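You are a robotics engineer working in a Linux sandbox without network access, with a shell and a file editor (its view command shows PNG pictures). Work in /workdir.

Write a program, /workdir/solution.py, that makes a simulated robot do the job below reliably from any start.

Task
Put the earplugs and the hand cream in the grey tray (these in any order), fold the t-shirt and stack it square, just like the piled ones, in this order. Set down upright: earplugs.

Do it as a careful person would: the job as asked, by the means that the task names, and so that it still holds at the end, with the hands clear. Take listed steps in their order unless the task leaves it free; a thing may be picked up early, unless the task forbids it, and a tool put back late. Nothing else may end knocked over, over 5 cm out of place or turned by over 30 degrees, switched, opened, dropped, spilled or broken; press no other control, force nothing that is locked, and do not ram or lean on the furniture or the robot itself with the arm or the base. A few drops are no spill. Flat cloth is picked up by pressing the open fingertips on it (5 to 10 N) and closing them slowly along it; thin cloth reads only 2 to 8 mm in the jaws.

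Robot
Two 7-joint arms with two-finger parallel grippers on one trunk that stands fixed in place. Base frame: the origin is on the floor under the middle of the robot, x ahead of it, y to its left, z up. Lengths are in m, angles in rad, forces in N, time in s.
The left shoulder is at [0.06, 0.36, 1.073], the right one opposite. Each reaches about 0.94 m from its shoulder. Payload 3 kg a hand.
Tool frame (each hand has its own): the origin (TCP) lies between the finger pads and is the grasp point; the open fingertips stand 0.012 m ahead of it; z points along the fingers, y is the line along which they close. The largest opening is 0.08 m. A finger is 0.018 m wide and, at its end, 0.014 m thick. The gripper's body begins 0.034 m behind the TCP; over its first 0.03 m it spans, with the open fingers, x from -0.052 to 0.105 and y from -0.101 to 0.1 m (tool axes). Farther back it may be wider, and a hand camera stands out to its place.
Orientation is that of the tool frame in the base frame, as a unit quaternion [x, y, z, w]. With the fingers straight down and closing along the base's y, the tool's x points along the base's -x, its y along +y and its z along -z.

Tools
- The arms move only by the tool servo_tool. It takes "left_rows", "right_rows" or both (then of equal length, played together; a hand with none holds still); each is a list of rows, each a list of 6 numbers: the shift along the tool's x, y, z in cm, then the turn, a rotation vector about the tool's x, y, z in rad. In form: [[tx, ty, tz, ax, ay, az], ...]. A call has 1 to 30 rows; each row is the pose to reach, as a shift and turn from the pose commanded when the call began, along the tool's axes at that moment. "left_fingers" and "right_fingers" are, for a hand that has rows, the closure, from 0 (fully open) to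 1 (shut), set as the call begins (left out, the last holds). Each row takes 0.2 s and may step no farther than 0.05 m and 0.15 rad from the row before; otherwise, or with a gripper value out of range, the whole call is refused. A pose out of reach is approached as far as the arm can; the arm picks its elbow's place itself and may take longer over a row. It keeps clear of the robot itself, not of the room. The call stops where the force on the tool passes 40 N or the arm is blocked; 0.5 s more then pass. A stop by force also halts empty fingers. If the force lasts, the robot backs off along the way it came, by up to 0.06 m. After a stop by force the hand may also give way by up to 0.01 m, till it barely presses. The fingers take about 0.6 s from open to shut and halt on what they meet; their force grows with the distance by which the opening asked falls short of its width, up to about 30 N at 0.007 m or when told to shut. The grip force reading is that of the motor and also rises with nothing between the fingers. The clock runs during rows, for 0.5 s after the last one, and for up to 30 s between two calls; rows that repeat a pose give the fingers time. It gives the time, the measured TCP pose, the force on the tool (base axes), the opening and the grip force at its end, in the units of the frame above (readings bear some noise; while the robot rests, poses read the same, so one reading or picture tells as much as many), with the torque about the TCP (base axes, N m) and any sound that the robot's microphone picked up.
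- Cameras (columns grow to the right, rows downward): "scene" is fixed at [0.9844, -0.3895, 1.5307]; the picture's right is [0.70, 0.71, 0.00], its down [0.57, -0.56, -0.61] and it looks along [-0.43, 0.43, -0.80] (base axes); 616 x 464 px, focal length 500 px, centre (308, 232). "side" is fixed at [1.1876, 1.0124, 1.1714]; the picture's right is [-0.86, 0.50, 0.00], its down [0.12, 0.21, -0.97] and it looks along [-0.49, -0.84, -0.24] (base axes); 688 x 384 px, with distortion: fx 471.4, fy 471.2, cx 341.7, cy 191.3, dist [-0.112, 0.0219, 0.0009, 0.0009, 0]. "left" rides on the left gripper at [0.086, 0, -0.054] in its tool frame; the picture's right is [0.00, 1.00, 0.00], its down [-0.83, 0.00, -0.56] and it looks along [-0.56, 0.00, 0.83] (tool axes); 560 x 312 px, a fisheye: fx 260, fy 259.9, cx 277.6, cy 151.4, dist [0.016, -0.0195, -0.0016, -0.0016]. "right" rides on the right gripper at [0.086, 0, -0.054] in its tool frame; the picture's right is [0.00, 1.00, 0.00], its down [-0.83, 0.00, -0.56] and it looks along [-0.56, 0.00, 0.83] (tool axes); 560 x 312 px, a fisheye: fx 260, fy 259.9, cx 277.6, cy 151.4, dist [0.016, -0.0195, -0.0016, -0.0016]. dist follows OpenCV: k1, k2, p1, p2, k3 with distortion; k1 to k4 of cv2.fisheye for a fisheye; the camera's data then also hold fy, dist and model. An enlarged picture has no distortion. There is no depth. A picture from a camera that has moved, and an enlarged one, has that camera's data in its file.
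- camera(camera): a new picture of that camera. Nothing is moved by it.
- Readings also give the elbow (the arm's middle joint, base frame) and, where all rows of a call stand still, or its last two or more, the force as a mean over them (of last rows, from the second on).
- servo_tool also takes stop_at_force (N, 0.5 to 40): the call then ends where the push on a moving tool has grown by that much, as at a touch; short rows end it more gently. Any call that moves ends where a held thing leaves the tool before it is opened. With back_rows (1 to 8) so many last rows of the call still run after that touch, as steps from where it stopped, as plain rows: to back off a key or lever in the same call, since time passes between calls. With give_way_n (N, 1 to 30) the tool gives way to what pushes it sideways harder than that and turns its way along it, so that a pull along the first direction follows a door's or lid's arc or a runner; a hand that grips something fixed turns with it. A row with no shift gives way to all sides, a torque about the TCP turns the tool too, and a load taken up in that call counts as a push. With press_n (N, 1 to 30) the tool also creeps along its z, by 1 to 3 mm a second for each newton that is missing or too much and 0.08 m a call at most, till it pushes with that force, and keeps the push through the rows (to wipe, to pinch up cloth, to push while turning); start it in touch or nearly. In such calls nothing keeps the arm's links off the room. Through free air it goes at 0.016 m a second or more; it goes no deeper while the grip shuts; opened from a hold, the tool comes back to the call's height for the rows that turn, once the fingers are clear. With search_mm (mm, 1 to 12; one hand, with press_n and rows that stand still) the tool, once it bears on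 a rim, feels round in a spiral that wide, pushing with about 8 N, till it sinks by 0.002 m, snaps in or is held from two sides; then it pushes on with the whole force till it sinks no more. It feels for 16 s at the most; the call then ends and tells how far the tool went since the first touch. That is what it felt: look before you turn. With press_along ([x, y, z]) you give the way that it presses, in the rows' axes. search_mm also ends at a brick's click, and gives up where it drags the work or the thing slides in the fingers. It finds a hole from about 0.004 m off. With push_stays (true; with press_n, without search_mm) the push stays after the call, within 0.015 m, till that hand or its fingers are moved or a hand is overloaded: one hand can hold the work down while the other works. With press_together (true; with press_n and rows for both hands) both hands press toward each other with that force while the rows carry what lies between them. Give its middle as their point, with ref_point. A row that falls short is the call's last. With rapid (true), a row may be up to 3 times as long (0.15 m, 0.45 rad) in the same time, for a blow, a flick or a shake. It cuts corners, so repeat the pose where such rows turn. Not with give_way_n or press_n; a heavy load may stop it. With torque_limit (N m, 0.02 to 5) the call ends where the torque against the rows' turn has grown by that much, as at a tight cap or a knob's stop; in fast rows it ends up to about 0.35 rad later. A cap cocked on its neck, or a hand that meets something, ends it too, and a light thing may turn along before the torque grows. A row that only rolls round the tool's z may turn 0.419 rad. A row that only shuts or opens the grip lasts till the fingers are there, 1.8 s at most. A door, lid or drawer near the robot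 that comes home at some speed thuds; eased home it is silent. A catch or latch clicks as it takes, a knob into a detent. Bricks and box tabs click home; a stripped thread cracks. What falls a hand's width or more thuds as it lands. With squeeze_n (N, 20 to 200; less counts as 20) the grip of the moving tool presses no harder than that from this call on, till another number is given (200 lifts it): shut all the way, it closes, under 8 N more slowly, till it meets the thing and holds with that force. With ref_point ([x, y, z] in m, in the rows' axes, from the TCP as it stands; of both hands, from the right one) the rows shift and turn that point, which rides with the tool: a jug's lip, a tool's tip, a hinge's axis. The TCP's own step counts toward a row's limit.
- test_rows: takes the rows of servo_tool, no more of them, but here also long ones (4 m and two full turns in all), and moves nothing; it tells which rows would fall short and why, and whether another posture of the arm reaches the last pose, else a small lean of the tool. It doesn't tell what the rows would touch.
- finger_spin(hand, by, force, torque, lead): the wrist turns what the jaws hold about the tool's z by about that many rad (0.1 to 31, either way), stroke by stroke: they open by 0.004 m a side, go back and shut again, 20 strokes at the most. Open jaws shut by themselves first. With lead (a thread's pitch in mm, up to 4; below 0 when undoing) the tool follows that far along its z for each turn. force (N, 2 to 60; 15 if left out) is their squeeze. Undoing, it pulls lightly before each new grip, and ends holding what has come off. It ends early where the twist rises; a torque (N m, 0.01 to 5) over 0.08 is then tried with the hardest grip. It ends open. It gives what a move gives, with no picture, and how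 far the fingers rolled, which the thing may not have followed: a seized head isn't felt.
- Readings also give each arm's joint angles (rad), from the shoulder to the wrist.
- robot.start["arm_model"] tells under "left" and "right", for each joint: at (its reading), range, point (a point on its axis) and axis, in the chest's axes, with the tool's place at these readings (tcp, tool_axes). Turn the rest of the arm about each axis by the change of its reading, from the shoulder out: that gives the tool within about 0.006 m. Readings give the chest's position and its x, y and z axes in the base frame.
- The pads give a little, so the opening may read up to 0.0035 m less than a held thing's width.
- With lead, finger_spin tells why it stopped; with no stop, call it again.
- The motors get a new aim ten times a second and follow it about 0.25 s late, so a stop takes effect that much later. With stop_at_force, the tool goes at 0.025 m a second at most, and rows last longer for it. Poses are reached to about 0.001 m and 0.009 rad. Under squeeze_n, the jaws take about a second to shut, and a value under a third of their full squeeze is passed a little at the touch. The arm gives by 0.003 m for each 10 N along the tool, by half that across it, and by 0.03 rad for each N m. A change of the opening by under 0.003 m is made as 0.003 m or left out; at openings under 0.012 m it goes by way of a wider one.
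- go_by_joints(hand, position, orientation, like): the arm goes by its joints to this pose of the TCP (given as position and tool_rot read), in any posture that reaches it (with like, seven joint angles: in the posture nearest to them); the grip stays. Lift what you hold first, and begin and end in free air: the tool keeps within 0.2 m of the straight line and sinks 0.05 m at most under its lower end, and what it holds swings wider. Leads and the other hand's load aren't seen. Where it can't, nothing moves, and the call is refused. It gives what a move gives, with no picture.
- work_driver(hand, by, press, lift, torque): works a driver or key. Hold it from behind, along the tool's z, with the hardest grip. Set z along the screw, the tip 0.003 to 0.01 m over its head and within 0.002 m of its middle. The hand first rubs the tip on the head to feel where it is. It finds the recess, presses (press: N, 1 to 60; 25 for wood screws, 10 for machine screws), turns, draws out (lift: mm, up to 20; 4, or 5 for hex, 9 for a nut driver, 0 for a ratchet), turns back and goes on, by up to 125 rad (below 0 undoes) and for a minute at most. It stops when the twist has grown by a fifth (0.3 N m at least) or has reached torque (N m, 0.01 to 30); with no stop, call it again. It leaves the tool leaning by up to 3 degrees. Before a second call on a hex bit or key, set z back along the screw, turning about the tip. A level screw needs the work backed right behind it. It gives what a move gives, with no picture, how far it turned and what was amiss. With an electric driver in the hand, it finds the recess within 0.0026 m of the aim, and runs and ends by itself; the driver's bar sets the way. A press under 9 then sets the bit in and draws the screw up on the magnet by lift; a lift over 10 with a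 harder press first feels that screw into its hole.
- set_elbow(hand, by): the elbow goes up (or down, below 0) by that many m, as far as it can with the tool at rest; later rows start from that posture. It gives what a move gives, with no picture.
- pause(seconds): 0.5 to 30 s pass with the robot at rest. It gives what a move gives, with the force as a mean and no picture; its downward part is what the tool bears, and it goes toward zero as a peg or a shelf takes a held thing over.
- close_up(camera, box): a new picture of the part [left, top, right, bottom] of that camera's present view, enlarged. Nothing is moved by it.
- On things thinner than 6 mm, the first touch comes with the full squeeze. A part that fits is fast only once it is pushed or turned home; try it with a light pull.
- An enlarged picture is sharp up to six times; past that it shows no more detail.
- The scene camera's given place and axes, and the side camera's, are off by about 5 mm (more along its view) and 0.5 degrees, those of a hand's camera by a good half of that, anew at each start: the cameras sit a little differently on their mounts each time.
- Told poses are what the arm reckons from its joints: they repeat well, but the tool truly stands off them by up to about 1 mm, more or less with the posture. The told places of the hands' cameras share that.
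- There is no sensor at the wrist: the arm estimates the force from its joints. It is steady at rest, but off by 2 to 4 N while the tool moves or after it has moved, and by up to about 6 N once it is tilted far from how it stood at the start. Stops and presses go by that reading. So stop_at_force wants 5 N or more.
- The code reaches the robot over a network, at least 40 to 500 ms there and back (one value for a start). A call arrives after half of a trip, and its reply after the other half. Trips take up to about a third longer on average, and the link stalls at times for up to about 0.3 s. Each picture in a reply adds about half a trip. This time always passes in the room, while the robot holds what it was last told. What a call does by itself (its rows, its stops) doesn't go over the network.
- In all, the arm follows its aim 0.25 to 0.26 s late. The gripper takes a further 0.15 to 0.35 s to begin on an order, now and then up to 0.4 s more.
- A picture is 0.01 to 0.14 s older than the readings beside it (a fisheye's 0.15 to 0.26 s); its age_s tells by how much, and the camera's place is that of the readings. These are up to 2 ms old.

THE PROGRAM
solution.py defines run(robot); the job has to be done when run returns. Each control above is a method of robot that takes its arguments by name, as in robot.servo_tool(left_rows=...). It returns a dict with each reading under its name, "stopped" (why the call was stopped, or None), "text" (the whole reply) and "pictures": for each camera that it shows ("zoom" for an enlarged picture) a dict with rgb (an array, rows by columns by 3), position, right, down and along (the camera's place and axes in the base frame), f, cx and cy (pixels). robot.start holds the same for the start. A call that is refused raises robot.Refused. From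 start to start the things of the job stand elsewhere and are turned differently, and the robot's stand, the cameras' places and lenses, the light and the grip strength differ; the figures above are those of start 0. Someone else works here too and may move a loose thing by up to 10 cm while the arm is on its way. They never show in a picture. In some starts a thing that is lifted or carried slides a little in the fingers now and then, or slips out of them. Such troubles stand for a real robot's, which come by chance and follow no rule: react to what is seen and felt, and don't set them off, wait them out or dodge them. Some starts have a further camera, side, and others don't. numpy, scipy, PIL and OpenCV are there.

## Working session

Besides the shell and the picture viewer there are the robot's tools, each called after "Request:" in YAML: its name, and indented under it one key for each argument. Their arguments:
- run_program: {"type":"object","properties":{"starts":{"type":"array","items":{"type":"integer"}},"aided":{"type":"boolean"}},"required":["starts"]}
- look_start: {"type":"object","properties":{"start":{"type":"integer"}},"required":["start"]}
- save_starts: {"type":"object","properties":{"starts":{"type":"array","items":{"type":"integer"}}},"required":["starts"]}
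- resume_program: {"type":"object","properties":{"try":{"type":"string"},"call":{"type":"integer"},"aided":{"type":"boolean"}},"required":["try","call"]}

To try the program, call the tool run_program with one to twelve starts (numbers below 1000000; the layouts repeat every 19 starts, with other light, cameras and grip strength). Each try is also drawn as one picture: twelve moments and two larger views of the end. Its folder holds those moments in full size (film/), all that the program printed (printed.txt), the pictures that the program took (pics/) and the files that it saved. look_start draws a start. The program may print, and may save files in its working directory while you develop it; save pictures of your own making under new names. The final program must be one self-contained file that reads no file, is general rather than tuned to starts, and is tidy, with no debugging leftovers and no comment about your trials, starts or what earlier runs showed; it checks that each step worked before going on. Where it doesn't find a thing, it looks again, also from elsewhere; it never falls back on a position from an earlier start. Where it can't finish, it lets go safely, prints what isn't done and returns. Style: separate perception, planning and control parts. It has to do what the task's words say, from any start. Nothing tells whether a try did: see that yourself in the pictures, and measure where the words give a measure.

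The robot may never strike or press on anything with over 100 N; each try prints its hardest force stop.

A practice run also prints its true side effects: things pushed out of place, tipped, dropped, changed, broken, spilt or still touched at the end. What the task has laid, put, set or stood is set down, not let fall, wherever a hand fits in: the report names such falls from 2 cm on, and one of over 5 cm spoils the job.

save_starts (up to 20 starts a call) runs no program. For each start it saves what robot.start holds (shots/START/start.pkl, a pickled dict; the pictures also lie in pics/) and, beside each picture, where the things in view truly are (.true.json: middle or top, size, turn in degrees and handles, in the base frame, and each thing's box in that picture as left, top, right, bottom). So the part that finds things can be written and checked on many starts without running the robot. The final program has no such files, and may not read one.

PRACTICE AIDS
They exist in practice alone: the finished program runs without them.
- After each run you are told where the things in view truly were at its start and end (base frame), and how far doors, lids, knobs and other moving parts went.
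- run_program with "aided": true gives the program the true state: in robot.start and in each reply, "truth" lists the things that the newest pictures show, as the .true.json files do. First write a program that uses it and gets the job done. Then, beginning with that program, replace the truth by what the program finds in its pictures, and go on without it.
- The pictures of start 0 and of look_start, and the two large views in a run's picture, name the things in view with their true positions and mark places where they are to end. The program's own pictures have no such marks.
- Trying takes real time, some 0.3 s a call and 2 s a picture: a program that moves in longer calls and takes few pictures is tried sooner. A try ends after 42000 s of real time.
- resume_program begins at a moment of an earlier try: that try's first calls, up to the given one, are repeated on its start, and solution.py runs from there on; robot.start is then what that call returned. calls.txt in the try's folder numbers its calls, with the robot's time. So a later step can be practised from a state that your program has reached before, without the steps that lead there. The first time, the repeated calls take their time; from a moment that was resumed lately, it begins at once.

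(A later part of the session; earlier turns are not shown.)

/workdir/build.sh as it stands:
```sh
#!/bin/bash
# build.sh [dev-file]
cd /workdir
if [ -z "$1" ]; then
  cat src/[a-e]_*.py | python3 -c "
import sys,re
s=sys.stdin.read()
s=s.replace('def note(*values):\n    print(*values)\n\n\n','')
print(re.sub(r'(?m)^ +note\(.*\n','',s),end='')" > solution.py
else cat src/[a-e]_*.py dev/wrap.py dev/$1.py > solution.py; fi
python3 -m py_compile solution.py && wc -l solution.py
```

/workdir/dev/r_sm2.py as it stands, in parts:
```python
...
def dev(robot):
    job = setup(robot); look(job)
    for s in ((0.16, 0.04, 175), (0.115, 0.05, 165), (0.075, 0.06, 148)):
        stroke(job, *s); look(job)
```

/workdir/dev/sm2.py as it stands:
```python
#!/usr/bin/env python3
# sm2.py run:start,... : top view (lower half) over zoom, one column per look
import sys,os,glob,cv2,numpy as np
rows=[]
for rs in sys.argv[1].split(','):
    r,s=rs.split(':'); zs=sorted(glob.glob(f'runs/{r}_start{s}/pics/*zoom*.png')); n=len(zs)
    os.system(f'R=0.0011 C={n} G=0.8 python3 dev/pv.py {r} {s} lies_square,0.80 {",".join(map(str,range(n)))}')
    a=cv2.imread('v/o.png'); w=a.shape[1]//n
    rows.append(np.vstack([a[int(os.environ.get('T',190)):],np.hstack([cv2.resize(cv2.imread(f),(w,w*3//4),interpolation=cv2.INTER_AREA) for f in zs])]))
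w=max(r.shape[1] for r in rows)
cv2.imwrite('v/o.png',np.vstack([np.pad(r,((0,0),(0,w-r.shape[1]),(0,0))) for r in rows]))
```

```bash
cd /workdir; cat src/d_ctl.py; cat src/a_base.py; cat dev/wrap.py; cat dev/fin.py; cat dev/pv.py
```

```text
# ------------------------------------------------------------------------------------- control

class Arms:
    """Moves the two hands and keeps the latest readings."""

    def __init__(self, robot):
        self.robot, self.reading = robot, robot.start

    def pose(self, hand):
        return Pose(np.array(self.reading[hand + "_position"], float),
                    Rotation.from_quat(self.reading[hand + "_tool_rot"]).as_matrix())

    def opening(self, hand):
        return self.reading[hand + "_opening"]

    def load(self, hand):
        return self.reading[hand + "_ft_force"][2]

    def _servo(self, rows, openings, options):
        call = {hand + "_rows": hand_rows for hand, hand_rows in rows.items()}
        call.update({hand + "_fingers": float(np.clip(1 - opening / FULL_OPENING, 0, 1))
                     for hand, opening in (openings or {}).items() if hand in rows})
        try:
            self.reading = self.robot.servo_tool(**call, **options)
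        except self.robot.Refused as refusal:
            raise Trouble(f"a move was refused: {refusal}") from refusal
        return self.reading["stopped"]

    def move(self, *legs, openings=None, step=0.048, **options):
        """Follow the legs. Tells whether a touch that was felt for ended the move."""
        tracks = plan_tracks({hand: self.pose(hand) for hand in HANDS}, legs, step)
        for first in range(0, len(next(iter(tracks.values()))) - 1, 30):
            rows = {}
            for hand, track in tracks.items():
                base = track[first]
                rows[hand] = [[*(100 * (target.point - base.point) @ base.axes).tolist(),
                               *turn_between(base, target).as_rotvec().tolist()]
                              for target in track[first + 1:first + 31]]
            rapid = any(distance(a.point, b.point) > 0.0495 or turn_between(a, b).magnitude() > 0.148
                        for track in tracks.values() for a, b in zip(track[first:first + 30], track[first + 1:]))
            stopped = self._servo(rows, openings, dict(options, rapid=True) if rapid else options)
            if stopped and "stop_at_force" in options:
                return True
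            if stopped:
                raise Trouble(f"a move was stopped: {stopped}")
        for hand, track in tracks.items():
            if distance(self.pose(hand).point, track[-1].point) > 0.03:
                raise Trouble(f"the {hand} hand did not get where it should")
        return False

    def gets_to(self, hand, *poses):
        """Try a move that the other arm may be in the way of; the arms keep clear of each other."""
        with suppress(Trouble):
            self.move(*({hand: target} for target in poses))
        return distance(self.pose(hand).point, poses[-1].point) < 0.004

    def unwind(self, hand):
        """Bring the elbow back above the arm if it has swung aside. The hand must be in free air."""
        if abs(self.reading[hand + "_joint angles"][2]) > 0.45:
            try:
                self.reading = self.robot.go_by_joints(hand=hand, position=self.reading[hand + "_position"],
                                                       orientation=self.reading[hand + "_tool_rot"], like=EASY_JOINTS)
            except self.robot.Refused:
                self.reading = self.robot.set_elbow(hand=hand, by=0.3)

    def stay(self, hands, rows=1, openings=None, **options):
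        self._servo({hand: [[0.0] * 6] * rows for hand in hands}, openings, options)

    def set_fingers(self, hands, opening, **options):
        self.stay(hands, openings={hand: opening for hand in hands}, **options)

    def approach(self, targets, gaps, opening):
        """Come down on the targets from above, through these heights over them."""
        self.move(*({hand: raised(target, gap) for hand, target in targets.items()} for gap in gaps),
                  openings=dict.fromkeys(targets, opening))

    def rise(self, hands, by):
        self.move({hand: raised(self.pose(hand), by) for hand in hands})

    def lower(self, hand, z, slack=0.008):
        """Go straight down to a height or a touch. Tells whether the hand came that near to the height."""
        for force in (5, 9):
            here = self.pose(hand)
            self.move({hand: raised(here, z - here.point[2])}, step=0.005, stop_at_force=force)
            if self.pose(hand).point[2] < z + slack:
                return True
        return False

    def release(self, hands, opening, away=(0, 0, 0.08)):
        self.set_fingers(hands, opening)
        self.move({hand: shifted(self.pose(hand), away) for hand in hands})

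    def touch_down(self, hands, force):
        """Creep down until each hand presses on what lies under it."""
        for _ in range(8):
            self.stay(hands, 3, press_n=force)
            if min(self.load(hand) for hand in hands) > force - 2.5:
                return
        raise Trouble("nothing was felt under the fingers")

    def pinch(self, targets, opening=0.04, thickness=0.004, force=7, lift=0):
        """Press the open fingertips on cloth at the targets and close them along it.

        The jaws settle on the cloth's true thickness only once they are lifted off the table.
        """
        contacts = {hand: fingertips_at(target, thickness) for hand, target in targets.items()}
        self.approach(contacts, (0.05, 0.016, 0.005, 0), opening)
        self.touch_down(list(targets), force)
        self.set_fingers(list(targets), 0, press_n=force, squeeze_n=200)
        if lift:
            self.move(Swing(3, "even", {hand: raised(self.pose(hand), lift) for hand in targets}))

    def drag(self, contacts, *legs, opening=0.02, step=0.048):
        """Press on a thing, about at the contacts, and slide it. Tells how much higher it was felt."""
        self.approach(contacts, (0.07, 0.025, 0.01), opening)
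        self.touch_down(list(contacts), 6)
        higher = {hand: self.pose(hand).point[2] - contact.point[2] for hand, contact in contacts.items()}
        self.move(*({hand: raised(leg[hand], higher[hand]) for hand in leg} for leg in legs), step=step, press_n=10)
        self.rise(list(contacts), 0.08)
        return max(higher.values())

    def smooth(self, hand, place, z):
        """Hold cloth down at a place with one finger while the other, a little higher, strokes away from it."""
        start = pose(spot(place, 0.019, 0), z + FINGERTIP, place.angle - 90, 5, place.angle)
        openings, step = np.linspace(0.02, FULL_OPENING, 6, retstep=True)
        self.approach({hand: start}, (0.08, 0.03, 0.01), openings[0])
        self.touch_down([hand], 8)
        self.set_fingers([hand], openings[1], press_n=8)
        for opening in openings[2:]:
            target = shifted(self.pose(hand), start.axes[:, 1] * step / 2)
            self.move({hand: target}, openings={hand: opening}, press_n=8)
        self.rise([hand], 0.09)

    def push(self, hand, places, z):
        """Push a thing along the table with the open fingers, their tips just above the height z."""
        places = [places[0]._replace(centre=spot(places[0], back, 0)) for back in (-0.04, -0.022, -0.008)] + places
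        poses = [fingertips_at(pose(place.centre, z, place.angle, 4), 0.005) for place in places]
        self.approach({hand: poses[0]}, (0.1, 0.025, 0.008, 0), FULL_OPENING)
        self.move(*({hand: target} for target in poses[1:]), stop_at_force=20)
        here = self.pose(hand)
        back = shifted(here, np.append(0.035 * here.axes[:2, 0], 0.005))
        self.move({hand: back}, {hand: raised(back, 0.1)})
"""Put two jars into a tray, then fold a t-shirt and stack it on a pile of folded ones.

The shirt is spread by its cuffs, turned over by its hem, folded in half by its shoulders, smoothed
over the table's edge and folded in thirds as it is laid on the pile. That takes both hands and a
clear table, so the tray is slid aside and the pile is slid within reach of both arms; both are put
back afterwards.

Lengths are in metres, in the base frame; angles on the table are in degrees from x towards y.
"""
from collections import namedtuple
from contextlib import contextmanager, suppress

import cv2
import numpy as np
from scipy.optimize import least_squares
from scipy.spatial.transform import Rotation

HANDS = ("left", "right")
SHOULDER = {"left": np.array([0.06, 0.36, 1.073]), "right": np.array([0.06, -0.36, 1.073])}
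FINGERTIP = 0.012
FULL_OPENING = 0.08

Pose = namedtuple("Pose", "point axes")
Place = namedtuple("Place", "centre angle")
Bench = namedtuple("Bench", "z front left")
Jar = namedtuple("Jar", "name colour bands radius height grip slot turn tilt plain")
Lie = namedtuple("Lie", "centre angle tip")
Box = namedtuple("Box", "place length width")
Outline = namedtuple("Outline", "map find_ends reaches tolerance notch")
Corner = namedtuple("Corner", "point turn inward index")
Swing = namedtuple("Swing", "rows pace poses")

# bands: heights between which the side is coloured; grip: height of the grasp;
# slot: preferred place along the tray; turn: the hand's yaw against the tray when setting down;
# tilt: how far to raise it from its side for it to stand; plain: coloured all over, with both ends alike.
JARS = (Jar("hand cream", "green", ((0.002, 0.030),), 0.026, 0.030,
            grip=0.022, slot=-0.015, turn=-90, tilt=52, plain=True),
        Jar("earplugs", "orange", ((0.005, 0.017), (0.026, 0.034), (0.039, 0.047)), 0.0225, 0.047,
            grip=0.037, slot=0.046, turn=0, tilt=66, plain=False))
TRAY_LENGTH, TRAY_WIDTH, TRAY_HEIGHT, TRAY_WALL = 0.167, 0.096, 0.025, 0.004
ROUGH_BENCH_HEIGHT = 0.74
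ROUGH_PILE_HEIGHT = 0.035


class Trouble(Exception):
    """A step did not work."""


# ------------------------------------------------------------------------------------ geometry

def unit(angle):
    angle = np.radians(angle)
    return np.stack([np.cos(angle), np.sin(angle)], -1)


def heading(vector):
    vector = np.asarray(vector)
    return np.degrees(np.arctan2(vector[..., 1], vector[..., 0]))


def wrap(angle, period=360):
    return (angle + period / 2) % period - period / 2


def cross(a, b):
    return a[..., 0] * b[..., 1] - a[..., 1] * b[..., 0]


def distance(a, b):
    return np.linalg.norm(np.subtract(a, b), axis=-1)


def lifted(xy, z):
    xy = np.asarray(xy, float)
    return np.concatenate([xy, np.full(xy.shape[:-1] + (1,), z)], -1)


def spot(place, along, across):
    """The point that lies so far along and to the left of a place."""
    along, across = np.asarray(along)[..., None], np.asarray(across)[..., None]
    return place.centre + along * unit(place.angle) + across * unit(place.angle + 90)


def local(place, points):
    """The inverse of spot: distances along and to the left."""
    offset = np.asarray(points) - place.centre
    return offset @ unit(place.angle), offset @ unit(place.angle + 90)


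def rectangle(place, length, width):
    return spot(place, np.array([1, -1, -1, 1]) * length / 2, np.array([1, 1, -1, -1]) * width / 2)




# ---- DEV WRAPPER
import time as _time, traceback as _tb, sys as _sys, pickle as _pk, base64 as _b64


def LOG(*a):
    with open('log.txt', 'a') as f:
        print(*a, file=f)


def note(*a):
    with np.printoptions(precision=3, suppress=True, linewidth=200):
        LOG('   #', *[round(x, 4) if isinstance(x, float) else x for x in a])


_print = print
def print(*a, **k):
    _print(*a, **k)
    if 'file' not in k: LOG('   PRINT', *a)


class Spy:
    def __init__(s, robot, n=0):
        s.r, s.start, s.Refused, s.n, s.cpu = robot, robot.start, robot.Refused, n, _time.process_time()

    def __getattr__(s, name):
        def call(**a):
            cpu = _time.process_time() - s.cpu
            rep = getattr(s.r, name)(**a)
            s.n += 1
            fr, who = _sys._getframe(1), []
            while fr and len(who) < 3:
                if fr.f_code.co_name not in ('_servo', '<listcomp>', '<genexpr>', '<lambda>', '<dictcomp>', 'move', 'stay', 'picture', 'look_from', 'run'): who.append(fr.f_code.co_name)
                fr = fr.f_back
            f = lambda v, n=3: ','.join(f'{x:.{n}f}' for x in v)
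            o = f"[{s.n}] {'<'.join(who)} {a.get('camera') or len(a.get('left_rows') or a.get('right_rows') or [])} t={rep.get('time_s')} w={_time.time() % 100000:.0f}" + (f' cpu={cpu:.1f}' if cpu > 0.5 else '')
            for h in HANDS:
                if h + '_rows' in a: o += f" | {h[0]} {f(rep[h + '_position'])} F{f(rep[h + '_ft_force'], 0)} o{rep[h + '_opening'] * 1000:.1f} g{rep[h + '_grip_force']:.0f}" + (' q' + f(rep[h + '_joint angles'], 1) if QLOG else '')
                if a.get('hand') == h: o += f" | {name} {h[0]} {f(rep[h + '_position'])} q{f(rep[h + '_joint angles'], 1)}"
            if rep.get('stopped'): o += ' STOP ' + str(rep['stopped'])[:90]
            if 'camera' in a:
                for t in rep.get('truth') or []:
                    if 'neck' in t: o += f"\n      T hem {f(t['own_corners'][0])} {f(t['own_corners'][1])} cuff {f(t['own_corners'][2])} {f(t['own_corners'][3])} neck {f(t['neck'])} top {t['top_z']} C {' '.join(f(c[:2]) for c in t['corners'])}"
                    elif 'centre' in t and TRUTH and any(k in t['name'] for k in TRUTH): o += f"\n      T {t['name']} {f(t['centre'])} {t.get('yaw')}"
            LOG(o)
            s.cpu = _time.process_time()
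            return rep
        return call


def keep(job, tag, **more):
    state = {k: v for k, v in vars(job).items() if k not in ('robot', 'arms', 'cams')}
    LOG(f'STATE {tag} {job.robot.n} ' + repr(dict(state, **more)).replace('\n', ' ').replace('np.float64', '').replace('array(', 'np.array('))


def restore(job, state):
    vars(job).update(state)


TRUTH = ('folded',)
QLOG = True
_final_run = run


def run(robot):
    try:
        dev(robot)
    except Exception:
        LOG(_tb.format_exc())
        _print(_tb.format_exc().strip().split("\n")[-1])


def after(name, extra=None):
    inner = getattr(Job, name)
    def outer(job, *a, **k):
        out = inner(job, *a, **k)
        if extra: extra(job)
        keep(job, name, **({'OUT': out} if out is not None and name != 'see_half' else {}))
        return out
    outer.__code__ = outer.__code__.replace(co_name='run')
    setattr(Job, name, outer)


def scene(job): job.robot.camera(camera='scene')
def top(job):
    c = job.pile.place.centre
    job.look_from(0.42, right=(np.clip(c[0] - 0.1, 0.5, 0.66), max(c[1], -0.68)))
def hooks():
    for n in ('survey', 'fill_tray', 'clear_tray_away', 'spread', 'turn_over', 'fold_in_half', 'see_half', 'fetch_pile', 'return_tray', 'return_pile'): after(n)
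    after('take_crease'); after('fold_onto_pile'); after('lies_square')
#!/usr/bin/env python3
# fin.py RUN "start:px,py,yaw,nx,ny ..." : last picture in the pile's true frame (collar up), with measures
exec(open('/workdir/dev/see.py').read())
res=float(os.environ.get('R',0.0011)); C=int(os.environ.get('C',4)); ims=[]; z=float(os.environ.get('Z',0.795))
for item in sys.argv[2].split():
    s,v=item.split(':'); x,y,yaw,nx,ny=eval(v); pl=Place(np.array([x,y]),yaw+90)
    p=P(sorted(glob.glob(f'/workdir/runs/{sys.argv[1]}_start{s}/pics/*_right.png'))[-1][:-4])
    a=np.arange(0.235,-0.235,-res); b=np.arange(0.2,-0.2,-res); pts=spot(pl,a[:,None]+0*b,b[None]+0*a[:,None]); ch=[]
    for c in range(3): p.maps['c']=p.maps['rgb'][...,c]; ch.append(np.nan_to_num(p.sample('c',lifted(pts,z))))
    im=np.stack(ch[::-1],-1).clip(0,255); im=np.ascontiguousarray((255*(im/255)**0.85).astype(np.uint8))
    px=lambda u,v:(int(round((0.2-v)/res)),int(round((0.235-u)/res)))
    cv2.rectangle(im,px(0.1735+.025,0.1305+.025),px(-0.1735-.025,-0.1305-.025),(0,200,255),1)
    cv2.rectangle(im,px(0.1735,0.1305),px(-0.1735,-0.1305),(0,120,255),1)
    cv2.line(im,px(0.235,0),px(0.15,0),(0,0,255),1)
    n=local(pl,[nx,ny]); cv2.circle(im,px(*n),3,(0,255,0),1)
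    print(s,'neck along %.1f across %+.1f'%(100*n[0],100*n[1]))
    for col,t in(((0,0,0),3),((0,255,255),1)): cv2.putText(im,s,(4,14),0,0.45,col,t)
    ims.append(im)
ims+=[0*ims[0]]*(-len(ims)%C)
cv2.imwrite('/workdir/v/o.png',np.vstack([np.hstack(ims[k:k+C]) for k in range(0,len(ims),C)]))
#!/usr/bin/env python3
# pv.py RUN starts pattern[,z] index : views in the pile's true frame (collar up)
exec(open('/workdir/dev/see.py').read())
pat,z=(sys.argv[3]+',0.80').split(',')[:2]; z=float(z); res=float(os.environ.get('R',0.0011)); C=int(os.environ.get('C',4)); ims=[]
for rs in sys.argv[2].split(','):
    run,s=rs.split(':') if ':' in rs else (sys.argv[1],rs)
    al=list(calls(run,s,'')); pile=None; sel=[]
    for p,f,l,T,st in al:
        if 'pile' in T: pile=T['pile']
        if re.search(pat,l) and pile is not None: sel.append((p,f,l,T,pile))
    for k in sys.argv[4].split(','):
        if not -len(sel)<=int(k)<len(sel): ims.append(None); continue
        p,f,l,T,pile=sel[int(k)]; pl=Place(pile[:2],pile[3]+90)
        a=np.arange(0.235,-0.235,-res); b=np.arange(0.2,-0.2,-res); pts=spot(pl,a[:,None]+0*b,b[None]+0*a[:,None]); ch=[]
        for c in range(3): p.maps['c']=p.maps['rgb'][...,c]; ch.append(np.nan_to_num(p.sample('c',lifted(pts,z))))
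        im=np.stack(ch[::-1],-1).clip(0,255); im=np.ascontiguousarray((255*(im/255)**float(os.environ.get('G',0.9))).astype(np.uint8))
        px=lambda u,v:(int(round((0.2-v)/res)),int(round((0.235-u)/res)))
        cv2.rectangle(im,px(0.186,0.143),px(-0.186,-0.143),(0,200,255),1)
        cv2.rectangle(im,px(0.161,0.118),px(-0.161,-0.118),(0,120,255),1)
        cv2.line(im,px(0.235,0),px(0.15,0),(0,0,255),1); cv2.line(im,px(0.05,0),px(-0.05,0),(0,0,255),1)
        for kk,col in (('hem',(0,255,255)),('cuff',(255,0,255)),('neck',(0,255,0))):
            for q in T.get(kk,[]): cv2.circle(im,px(*local(pl,q[:2])),3,col,1)
        for col,t in(((0,0,0),3),((0,255,255),1)): cv2.putText(im,f'{s} {l.split()[0]}',(4,14),0,0.45,col,t)
        ims.append(im)
z0=np.zeros_like(next(i for i in ims if i is not None)); ims=[z0 if i is None else i for i in ims]; ims+=[z0]*(-len(ims)%C)
cv2.imwrite('/workdir/v/o.png',np.vstack([np.hstack(ims[k:k+C]) for k in range(0,len(ims),C)]))
```

```bash
cd /workdir; cat src/c_plan.py; ls runs | tail -30; python3 dev/sm2.py 089:258
```

```text
# ------------------------------------------------------------------------------------ planning

EASY_STRETCH, FULL_STRETCH = 0.69, 0.705
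MIDDLE_YAW = {"left": -55, "right": 55}
PILE_GYRATION = (0.125, 0.145, 0.165)
PUSH_CREEP = 0.25
EASY_JOINTS = [0, 0.3, 0, 1.8, 0, 1.2, 0]


def tool_axes(angles):
    """The axes of a hand from its lean about x and y and its yaw, in radians."""
    turn = Rotation.from_rotvec([*angles[:2], 0]) * Rotation.from_euler("z", angles[2])
    return turn.as_matrix() @ np.diag([-1.0, 1, -1])


def tool_angles(hand, axes):
    """The inverse of tool_axes, with the yaw counted the way round that this wrist can turn."""
    lean = np.arccos(np.clip(-axes[2, 2], -1, 1)) * unit(heading(axes[:, 2]) - 90)
    yaw = heading(tool_axes([*lean, 0]).T @ axes[:, 0] * [1, -1, 1])
    return np.append(lean, np.radians(wrap(yaw - MIDDLE_YAW[hand]) + MIDDLE_YAW[hand]))


def pose(xy, z, yaw=0, tilt=0, toward=None):
    """A hand pointing down, turned by yaw, its fingers leaning by tilt toward a heading."""
    lean = tilt * unit((yaw if toward is None else toward) - 90)
    return Pose(lifted(xy, z), tool_axes(np.radians([*lean, yaw])))


def shifted(start, by):
    return Pose(start.point + by, start.axes)


def raised(start, by):
    return shifted(start, (0, 0, by))


def turn_between(start, end):
    return Rotation.from_matrix(start.axes.T @ end.axes)


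def stretch(hand, target):
    """The distance from the shoulder to the wrist's centre at a pose."""
    flange = target.point - 0.2104 * target.axes[:, 2] - SHOULDER[hand]
    axial = flange @ target.axes[:, 2]
    return np.hypot(axial, np.linalg.norm(flange - axial * target.axes[:, 2]) - 0.088)


def reaching(hand, xy, z, yaw=None, tilt=0, limit=EASY_STRETCH):
    """A pose that leans away from the shoulder by tilt, or as much more as it takes to get there."""
    outward = heading(xy - SHOULDER[hand][:2])
    poses = [pose(xy, z, outward if yaw is None else yaw, lean, outward) for lean in range(tilt, 90, 2)]
    stretches = np.array([stretch(hand, target) for target in poses])
    return poses[np.argmax(stretches <= max(limit, stretches.min() + 0.002))]


def straight_ahead(y):
    return Place(np.array([0, y]), 0)


def abreast(line, along, z, half_span, tilt=0, yaws=(-90, 90)):
    """Both hands side by side, so far along a line, as when they hold up a cloth."""
    return {hand: reaching(hand, spot(line, along, side * half_span), z, yaw, tilt)
            for hand, side, yaw in zip(HANDS, (1, -1), yaws)}


def in_line(middle, angle, z, half_span, tilt=0):
    """Both hands on a line; the angle points from the right hand to the left one."""
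    return {"left": reaching("left", middle + half_span * unit(angle), z, angle - 180, tilt, 0.70),
            "right": reaching("right", middle - half_span * unit(angle), z, angle, tilt, 0.70)}


def fingertips_at(target, gap):
    """The pose that has the lower edge of its fingertips a gap above the target's point."""
    lean = np.arccos(np.clip(-target.axes[2, 2], -1, 1))
    height = FINGERTIP * np.cos(lean) + 0.009 * np.sin(lean)
    return shifted(target, np.append(-FINGERTIP * target.axes[:2, 2], gap + height))


def plan_tracks(starts, legs, step):
    """The poses of each hand, row by row. A leg is a Swing or just the poses to go to."""
    paces = {"even": lambda s: s, "soft": lambda s: (1 - np.cos(np.pi * s)) / 2,
             "start": lambda s: 1 - np.cos(np.pi * s / 2), "stop": lambda s: np.sin(np.pi * s / 2)}
    legs = [leg if isinstance(leg, Swing) else Swing(None, "even", leg) for leg in legs]
    tracks = {hand: [starts[hand]] for hand in HANDS if any(hand in leg.poses for leg in legs)}
    for rows, pace, poses in legs:
        ends = {hand: np.array([[*point, *tool_angles(hand, axes)]
                                for point, axes in (track[-1], poses.get(hand, track[-1]))])
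                for hand, track in tracks.items()}
        rows = rows or 1 + int(max(max(distance(a[:3], b[:3]) / step, distance(a[3:], b[3:]) / 0.14)
                                   for a, b in ends.values()))
        for hand, (start, end) in ends.items():
            way = start + np.outer(paces[pace](np.arange(1, rows + 1) / rows), end - start)
            tracks[hand] += [Pose(row[:3], tool_axes(row[3:])) for row in way]
    return tracks


def in_tray(jar, centre, tray):
    along, across = local(tray, centre)
    return abs(along) < TRAY_LENGTH / 2 - jar.radius + 0.01 and abs(across) < TRAY_WIDTH / 2 - jar.radius + 0.01


def plan_slot(jar, tray, other, other_centre):
    """The place in the tray where a jar and the fingers fit, with the hand's yaw as its angle."""
    along, across = Grid((-0.052, 0.053), (-0.016, 0.017), 0.002).points.reshape(-1, 2).T
    fingers = 0.02 if jar.turn else 0
    other_along, other_across = local(tray, other_centre)
    apart = np.hypot((abs(along - other_along) - fingers).clip(0), across - other_across)
    room = np.min([TRAY_LENGTH / 2 - TRAY_WALL - abs(along) - jar.radius - fingers,
                   TRAY_WIDTH / 2 - TRAY_WALL - abs(across) - jar.radius,
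                   apart - jar.radius - other.radius], 0)
    best = np.argmax(room.clip(None, 0.011) - 0.02 * np.hypot(along - jar.slot, across))
    return Place(spot(tray, along[best], across[best]), tray.angle + jar.turn)


def plan_jar_move(centre, slot, z, obstacles):
    """The poses to take a standing jar and to set it down, with the open fingers well clear."""
    best, best_cost = None, np.inf
    for yaw in range(-135, 76, 15):
        for tilt in range(0, 31, 5):
            poses = pose(centre, z, yaw, tilt), pose(slot.centre, z, slot.angle, tilt)
            if max(stretch("left", target) for target in poses) <= FULL_STRETCH:
                fingers = centre + np.outer([-0.05, 0.05], unit(yaw + 90))
                room = distance(obstacles[:, None], fingers).min(initial=0.035)
                cost = tilt / 1500 + abs(yaw - slot.angle) / 30000 - room
                if cost < best_cost:
                    best, best_cost = poses, cost
                break
    return best


def plan_carry(start, end, other, other_centre):
    """The legs that carry a jar, no higher than the tray's wall and the other jar call for."""
    way = plan_tracks({"left": start}, [{"left": end}], 0.02)["left"]
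    hurdles = [other.height if distance(at.point[:2], other_centre) < 0.085 else TRAY_HEIGHT for at in way]
    return [{"left": raised(at, hurdle + 0.014)} for at, hurdle in zip(way, hurdles)]


def plan_tray_hold(tray, jars):
    """The point of a long wall, as distances along and across the tray, that is clear of the jars."""
    def cost(point):
        inner_finger = spot(tray, point[0], point[1] / 2)
        room = min(distance(inner_finger, place.centre) - jar.radius for jar, place in jars.items())
        return 0.02 * (point[0] - point[1]) - min(room, 0.02)

    wall = (TRAY_WIDTH - TRAY_WALL) / 2
    return min(((along, across) for along in np.linspace(-0.062, 0.02, 9) for across in (wall, -wall)), key=cost)


def misplacement(place, goal):
    """How far a place is from a goal, with 6 degrees counting as much as a centimetre."""
    return max(distance(place.centre, goal.centre), abs(wrap(place.angle - goal.angle)) / 600)


def plan_drag(pile, goal, bench, left_limit):
    """Where to press on the pile and the curve to drag that point along, as places of the finger.

    The pile turns about the finger as a trailer does. Curves are tried for several spreads of its
    friction, and the shortest one that ends at the goal's angle for all of them is taken.
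    """
    start = pile.place
    pins = np.array([(0, 0)] + [(0.11 * size * a, 0.08 * size * b) for size in (0.3, 0.6, 1)
                                for a in (-1, 0, 1) for b in (-1, 0, 1) if a or b])
    bends = Grid((-0.36, 0.37), (-0.36, 0.37), 0.04).points.reshape(-1, 2)
    pins, bends = np.repeat(pins, len(bends), 0), np.tile(bends, (len(pins), 1))
    first, last = spot(start, *pins.T), spot(goal, *pins.T)
    s = np.linspace(0, 1, 25)[:, None, None]
    curves = first + s * (last - first) + 2 * s * (1 - s) * bends
    arm, bearing = np.linalg.norm(pins, axis=1), heading(pins)
    angles = [np.full((len(PILE_GYRATION), len(pins)), float(start.angle))]
    for step in np.diff(curves, axis=0):
        lever = arm[:, None] * unit(angles[-1] + bearing)
        angles.append(angles[-1] + np.degrees(cross(lever, step) / (np.square(PILE_GYRATION)[:, None] + arm ** 2)))
    miss = np.mean(wrap(angles[-1] - goal.angle) ** 2, 0)
    angles = np.array(angles)[:, 1]
    centres = curves - arm[:, None] * unit(angles + bearing)
    sweep = centres[..., 1] + abs(unit(angles)[..., ::-1]) @ [pile.length / 2, pile.width / 2]
    excess = [distance(curves, SHOULDER["right"][:2]) - 0.785,
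              bench.front + 0.03 - curves[..., 0],
              min(bench.front + 0.07, start.centre[0]) - centres[..., 0],
              min(start.centre[1], goal.centre[1]) - 0.1 - centres[..., 1],
              sweep - np.maximum(left_limit, np.maximum(sweep[0], sweep[-1]))]
    length = distance(curves[1:], curves[:-1]).sum(0)
    best = np.argmin(miss / 36 + length / 0.12 + arm / 0.2 + 400 * np.clip(excess, 0, None).max(1).sum(0))
    count = int(length[best] / 0.02) + 3
    way = np.r_[0, np.cumsum(distance(curves[1:, best], curves[:-1, best]))] + 1e-6 * np.arange(len(s))
    x, y, angle = (np.interp(np.linspace(0, way[-1], count), way, values)
                   for values in (*curves[:, best].T, angles[:, best]))
    return [Place(np.array(point), turn - angle.mean()) for *point, turn in zip(x, y, angle)]


def plan_push(pile, goal, way):
    """The places that two fingers pass as they push the pile by its rim, and where it stops.

    The way is the push's angle to the pile: 0 from its lower end, -90 from its left side. The pile
    follows like a cart. How sharply it turns is set by the fingers' offset from its middle and by
    the slant of their push, which also makes them creep along the rim.
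    """
    depth, breadth = (pile.width, pile.length) if way else (pile.length, pile.width)

    def course(offset, first_slant, last_slant, length, steps=16):
        slants = np.linspace(first_slant, last_slant, steps)
        offsets = offset + PUSH_CREEP * np.r_[0, np.cumsum(slants)] * length / steps
        turns = np.degrees(-(offsets[1:] + slants * depth / 2) / PILE_GYRATION[1] ** 2 * length / steps)
        angles = pile.place.angle + way + np.r_[0, np.cumsum(turns)]
        headings = angles[1:] - turns / 2
        moves = (unit(headings) + slants[:, None] * unit(headings + 90)) * length / steps
        places = Place(pile.place.centre + np.cumsum(np.vstack([[0, 0], moves]), 0), angles)
        return Place(spot(places, -depth / 2 - 0.012, offsets), angles), Place(places.centre[-1], angles[-1] - way)

    def misfit(plan):
        fingers, end = course(*plan)
        overreach = max(distance(fingers.centre, SHOULDER["right"][:2]).max() - 0.78, 0)
        return [*(end.centre - goal.centre) / 0.01, wrap(end.angle - goal.angle) / 8, overreach / 0.002,
                *plan[:3] / [0.15, 0.5, 0.5]]

    most = np.array([breadth / 2 - 0.08, 0.4, 0.4, 0.5])
    plan = least_squares(misfit, [0, 0, 0, 0.1], bounds=(most * [-1, -1, -1, 0], most), x_scale=most).x
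    fingers, end = course(*plan, int(plan[3] / 0.015) + 2)
    return [Place(*place) for place in zip(*fingers)], end


082_start224
082_start227
082_start230
082_start236
082_start237
082_start238
082_start239
082_start240
082_start241
082_start242
082_start243
082_start244
083_start227
084_start227
085_start227
086_start227
087_start227
088_start255
088_start256
088_start257
088_start258
088_start259
088_start260
088_start261
088_start262
088_start263
088_start264
088_start265
088_start266
089_start258
```

View /workdir/v/o.png

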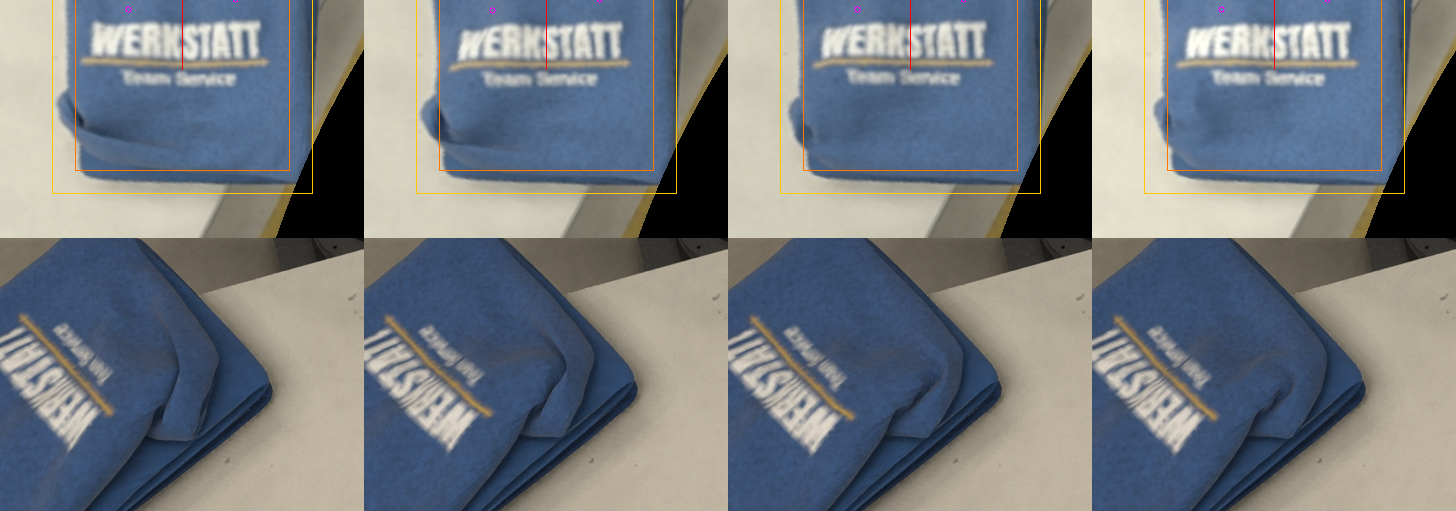

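```bash
cd /workdir; python3 - <<'E'
s=open('dev/r_sm2.py').read()
s=s.replace("((0.16, 0.04, 175), (0.115, 0.05, 165), (0.075, 0.06, 148))","((0.145, 0.028, 166), (0.105, 0.028, 168))")
open('dev/r_sm2.py','w').write(s)
E
./build.sh r_sm2
```

```text
1532 solution.py
```

Request:
resume_program:
  try: "088_start258"
  call: 148
  aided: true

```text
start 258: the program ran to its end; ended at 362 s after 35 calls; force stops 0; side effects: tee pile was pushed out of place; picture: runs/090_start258/film.png
truly, at the start (base frame, m): earplugs middle [0.61, 0.093, 0.763], turned 175.0 degrees; grey tray top [0.767, 0.255, 0.744], turned -93.0 degrees; hand cream middle [0.782, 0.097, 0.755], turned -66.0 degrees; work t-shirt middle [0.79, -0.241, 0.757], its own corners (two of the hem, then the upper outer ends) [[0.758, -0.388, 0.742], [0.78, -0.382, 0.741], [0.596, -0.181, 0.741], [0.687, -0.274, 0.746]], the middle of its top edge [0.854, 0.012, 0.746], 32% lying open; grey tray middle [0.767, 0.255, 0.752], turned -93.0 degrees
truly, at the end (base frame, m): earplugs middle [0.803, 0.455, 0.767], turned 173.0 degrees; grey tray top [0.76, 0.467, 0.744], turned -90.0 degrees; hand cream middle [0.741, 0.465, 0.759], turned -66.0 degrees; work t-shirt middle [0.649, -0.433, 0.793], its own corners (two of the hem, then the upper outer ends) [[0.715, -0.57, 0.781], [0.677, -0.568, 0.782], [0.714, -0.432, 0.795], [0.614, -0.493, 0.786]], the middle of its top edge [0.73, -0.582, 0.781], 26% lying open; folded work t-shirt middle [0.654, -0.442, 0.769], turned -153.0 degrees; folded work t-shirt middle [0.641, -0.447, 0.749], turned -155.0 degrees
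```

```bash
cd /workdir; python3 dev/sm2.py 090:258; cut -c1-170 runs/090_start258/log.txt | grep -v ' T '
```

```text
[1] setup<dev<<module> scene t=None w=97921
[2] setup<dev<<module> right t=None w=97922
STATE x 2 {'bench': Bench(z=0.7404, front=0.54, left=0.54), 'mount_shift': {'left': np.array([0., 0., 0.]), 'right': np.array([0., 0., 0.])}, 'pile': Box(place=Place(cent
[3] search<lies_square<look 1 t=317.9 w=97923 | r 0.544,-0.428,1.160 F-0,-0,1 o80.1 g0 q-0.2,-0.2,0.0,2.1,0.0,1.3,-0.2
[4] search<lies_square<look right t=None w=97924
   # square 0.0206 (np.float64(-0.016889435182101908), np.float64(0.00692286709460027)) 1.8499
[5] zoom<look<dev scene t=None w=97925
[6] approach<smooth<stroke 11 t=321.7 w=97939 | r 0.729,-0.346,0.822 F1,1,2 o20.6 g0 q-0.1,0.7,0.1,1.7,0.0,0.7,-0.2
[7] touch_down<smooth<stroke 3 t=323.0 w=97974 | r 0.729,-0.346,0.817 F-0,0,3 o20.4 g0 q-0.1,0.7,0.1,1.7,0.0,0.7,-0.2
[8] touch_down<smooth<stroke 3 t=324.4 w=98005 | r 0.729,-0.345,0.812 F-1,0,3 o20.4 g0 q-0.1,0.7,0.1,1.7,0.0,0.7,-0.2
[9] touch_down<smooth<stroke 3 t=325.8 w=98035 | r 0.729,-0.345,0.809 F0,0,4 o20.4 g0 q-0.1,0.7,0.1,1.7,0.0,0.7,-0.2
[10] touch_down<smooth<stroke 3 t=327.1 w=98062 | r 0.728,-0.344,0.806 F1,-1,4 o20.4 g0 q-0.1,0.7,0.1,1.7,0.0,0.7,-0.2
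[11] touch_down<smooth<stroke 3 t=328.5 w=98091 | r 0.729,-0.344,0.804 F1,-1,5 o20.6 g0 q-0.1,0.7,0.1,1.7,0.0,0.7,-0.2
[12] touch_down<smooth<stroke 3 t=329.8 w=98118 | r 0.729,-0.344,0.803 F1,0,6 o20.4 g0 q-0.1,0.7,0.1,1.7,0.0,0.7,-0.2
[13] set_fingers<smooth<stroke 1 t=331.2 w=98148 | r 0.728,-0.343,0.802 F1,1,6 o31.6 g0 q-0.1,0.7,0.1,1.7,0.0,0.7,-0.2
[14] smooth<stroke<dev 1 t=332.7 w=98181 | r 0.728,-0.338,0.802 F-0,-0,6 o43.3 g0 q-0.1,0.7,0.1,1.7,0.0,0.7,-0.2
[15] smooth<stroke<dev 1 t=334.2 w=98210 | r 0.726,-0.332,0.803 F1,-0,6 o56.3 g0 q-0.1,0.7,0.1,1.7,0.0,0.7,-0.2
[16] smooth<stroke<dev 1 t=335.7 w=98238 | r 0.726,-0.326,0.802 F1,-0,7 o67.7 g0 q-0.1,0.7,0.1,1.7,0.0,0.7,-0.2
[17] smooth<stroke<dev 1 t=337.2 w=98266 | r 0.724,-0.320,0.803 F0,0,6 o79.6 g0 q-0.1,0.7,0.1,1.7,0.0,0.7,-0.2
[18] rise<smooth<stroke 2 t=338.4 w=98285 | r 0.724,-0.321,0.889 F-0,-0,0 o79.7 g0 q-0.1,0.6,0.1,1.7,0.0,0.8,-0.2
[19] search<lies_square<look 8 t=340.7 w=98291 | r 0.543,-0.428,1.161 F-0,1,-1 o79.7 g0 q-0.2,-0.2,0.0,2.1,0.0,1.3,-0.1
[20] search<lies_square<look right t=None w=98292
   # square 0.0206 (np.float64(-0.009843869385646995), np.float64(0.008008886232775566)) -1.7505
[21] zoom<look<dev scene t=None w=98293
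[22] approach<smooth<stroke 11 t=344.5 w=98304 | r 0.709,-0.311,0.820 F-1,-1,2 o19.6 g0 q-0.0,0.7,0.1,1.8,0.0,0.7,-0.2
[23] touch_down<smooth<stroke 3 t=345.9 w=98326 | r 0.708,-0.311,0.815 F-1,-0,2 o19.6 g0 q-0.0,0.7,0.1,1.8,0.0,0.7,-0.2
[24] touch_down<smooth<stroke 3 t=347.3 w=98347 | r 0.708,-0.310,0.811 F0,1,3 o19.6 g0 q-0.0,0.7,0.1,1.8,0.0,0.7,-0.2
[25] touch_down<smooth<stroke 3 t=348.7 w=98370 | r 0.708,-0.310,0.808 F1,-0,5 o19.4 g0 q-0.0,0.7,0.1,1.8,0.0,0.7,-0.2
[26] touch_down<smooth<stroke 3 t=350.1 w=98397 | r 0.708,-0.310,0.806 F0,-0,7 o19.4 g0 q-0.0,0.7,0.1,1.8,0.0,0.7,-0.2
[27] set_fingers<smooth<stroke 1 t=351.5 w=98423 | r 0.708,-0.309,0.805 F-0,2,7 o31.8 g0 q-0.0,0.7,0.1,1.8,0.0,0.7,-0.2
[28] smooth<stroke<dev 1 t=352.9 w=98457 | r 0.707,-0.304,0.805 F-0,1,4 o43.3 g0 q-0.0,0.7,0.1,1.8,0.0,0.7,-0.2
[29] smooth<stroke<dev 1 t=354.4 w=98481 | r 0.706,-0.298,0.805 F-0,1,4 o56.1 g0 q-0.0,0.7,0.1,1.8,0.0,0.7,-0.2
[30] smooth<stroke<dev 1 t=355.9 w=98505 | r 0.704,-0.292,0.804 F-0,0,6 o67.8 g0 q-0.0,0.7,0.1,1.8,0.0,0.7,-0.2
[31] smooth<stroke<dev 1 t=357.4 w=98529 | r 0.703,-0.287,0.805 F2,-1,5 o80.1 g0 q-0.0,0.7,0.1,1.8,0.0,0.7,-0.2
[32] rise<smooth<stroke 2 t=358.8 w=98547 | r 0.702,-0.287,0.892 F-1,0,1 o79.9 g0 q-0.0,0.5,0.1,1.8,0.0,0.8,-0.2
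[33] search<lies_square<look 8 t=361.3 w=98550 | r 0.544,-0.428,1.161 F1,0,-0 o79.9 g0 q-0.1,-0.2,0.0,2.1,0.0,1.3,-0.1
[34] search<lies_square<look right t=None w=98551
   # square 0.0206 (np.float64(-0.010174773228250082), np.float64(0.01049659491523547)) -1.056
[35] zoom<look<dev scene t=None w=98552
```

View /workdir/v/o.png

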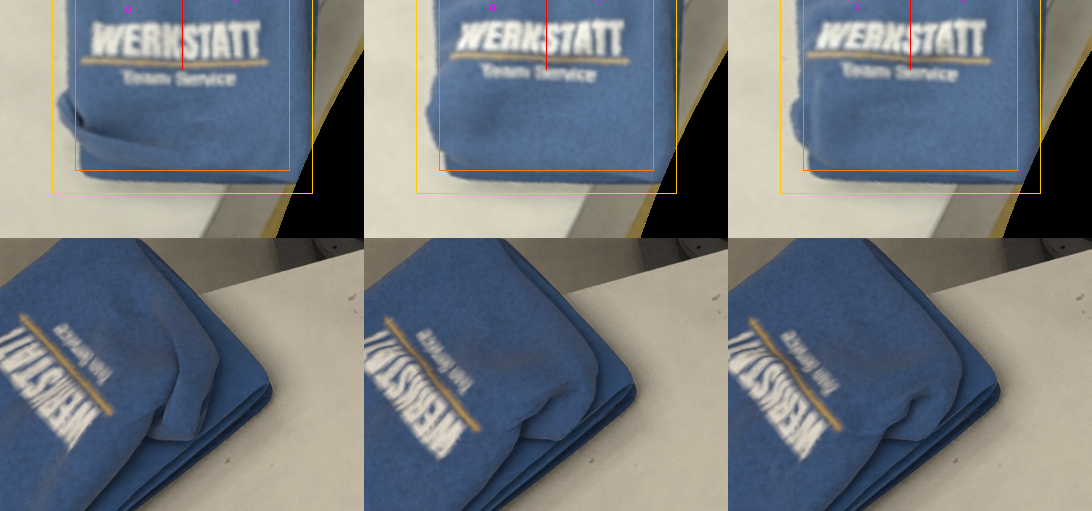

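```bash
cd /workdir; sed -n 120,152p runs/088_start258/calls.txt | cut -c1-220; ls dev; ls runs/088_start258/ runs/088_start258/film; ls runs/088_start258/pics | tail -30
```

```text
120 255.5 s servo_tool
121 258.3 s go_by_joints
122 258.6 s camera
123 261.4 s servo_tool
124 262.7 s servo_tool
125 264.1 s servo_tool
126 265.5 s servo_tool
127 266.9 s servo_tool
128 268.4 s servo_tool
129 269.5 s servo_tool
130 271.8 s servo_tool
131 272.0 s camera
132 276.7 s servo_tool
133 278.3 s servo_tool
134 279.7 s servo_tool
135 281.8 s servo_tool
136 283.5 s servo_tool
137 285.5 s servo_tool
138 287.1 s servo_tool
139 288.4 s servo_tool
140 289.8 s servo_tool
141 295.6 s servo_tool
142 300.8 s servo_tool
143 304.2 s servo_tool
144 307.4 s servo_tool
145 310.6 s servo_tool
146 312.0 s servo_tool
147 313.3 s servo_tool
148 316.0 s servo_tool
149 319.6 s servo_tool
150 320.9 s servo_tool
151 322.3 s servo_tool
152 324.2 s servo_tool
base.txt
caps.py
cor.py
cz.py
dry.py
dry2.py
dry3.py
e1.py
e10.py
e11.py
e12.py
e13.py
e14.py
e15.py
e16.py
e17.py
e18.py
e19.py
e2.py
e20.py
e21.py
e22.py
e3.py
e4.py
e5.py
e6.py
e7.py
e8.py
e9.py
ed.py
fin.py
geo.py
homes.pkl
lay.sh
len.py
lg.sh
lib0.py
m.py
mk.py
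mm.py
mock.py
o.py
om.py
op.py
op2.py
op3.py
op4.py
op5.py
p.sh
pv.py
r_flap.py
r_full.py
r_grip.py
r_hang.py
r_hang2.py
r_jars.py
r_lay.py
r_pin.py
r_push.py
r_sm.py
r_sm2.py
r_tip.py
r_tmp.py
r_var.py
r_virt.py
r_wipe.py
r_x.py
rl.sh
sc.py
search.py
see.py
sh.sh
sk.py
sm.sh
sm2.py
sz.py
tj.py
uv.py
views.py
wrap.py
zz.py
runs/088_start258/:
calls.txt
film
film.png
pics
printed.txt
solution.py

runs/088_start258/film:
00_0s.png
01_23s.png
02_39s.png
03_62s.png
04_92s.png
05_121s.png
06_148s.png
07_194s.png
08_252s.png
09_312s.png
10_364s.png
11_444s.png
116_right.json
116_right.png
126_left.json
126_left.png
127_right.json
127_right.png
140_left.json
140_left.png
141_right.json
141_right.png
143_right.json
143_right.png
152_right.json
152_right.png
162_right.json
162_right.png
208_right.json
208_right.png
210_left.json
210_left.png
223_left.json
223_left.png
225_left.json
225_left.png
227_right.json
227_right.png
234_right.json
234_right.png
240_right.json
240_right.png
```

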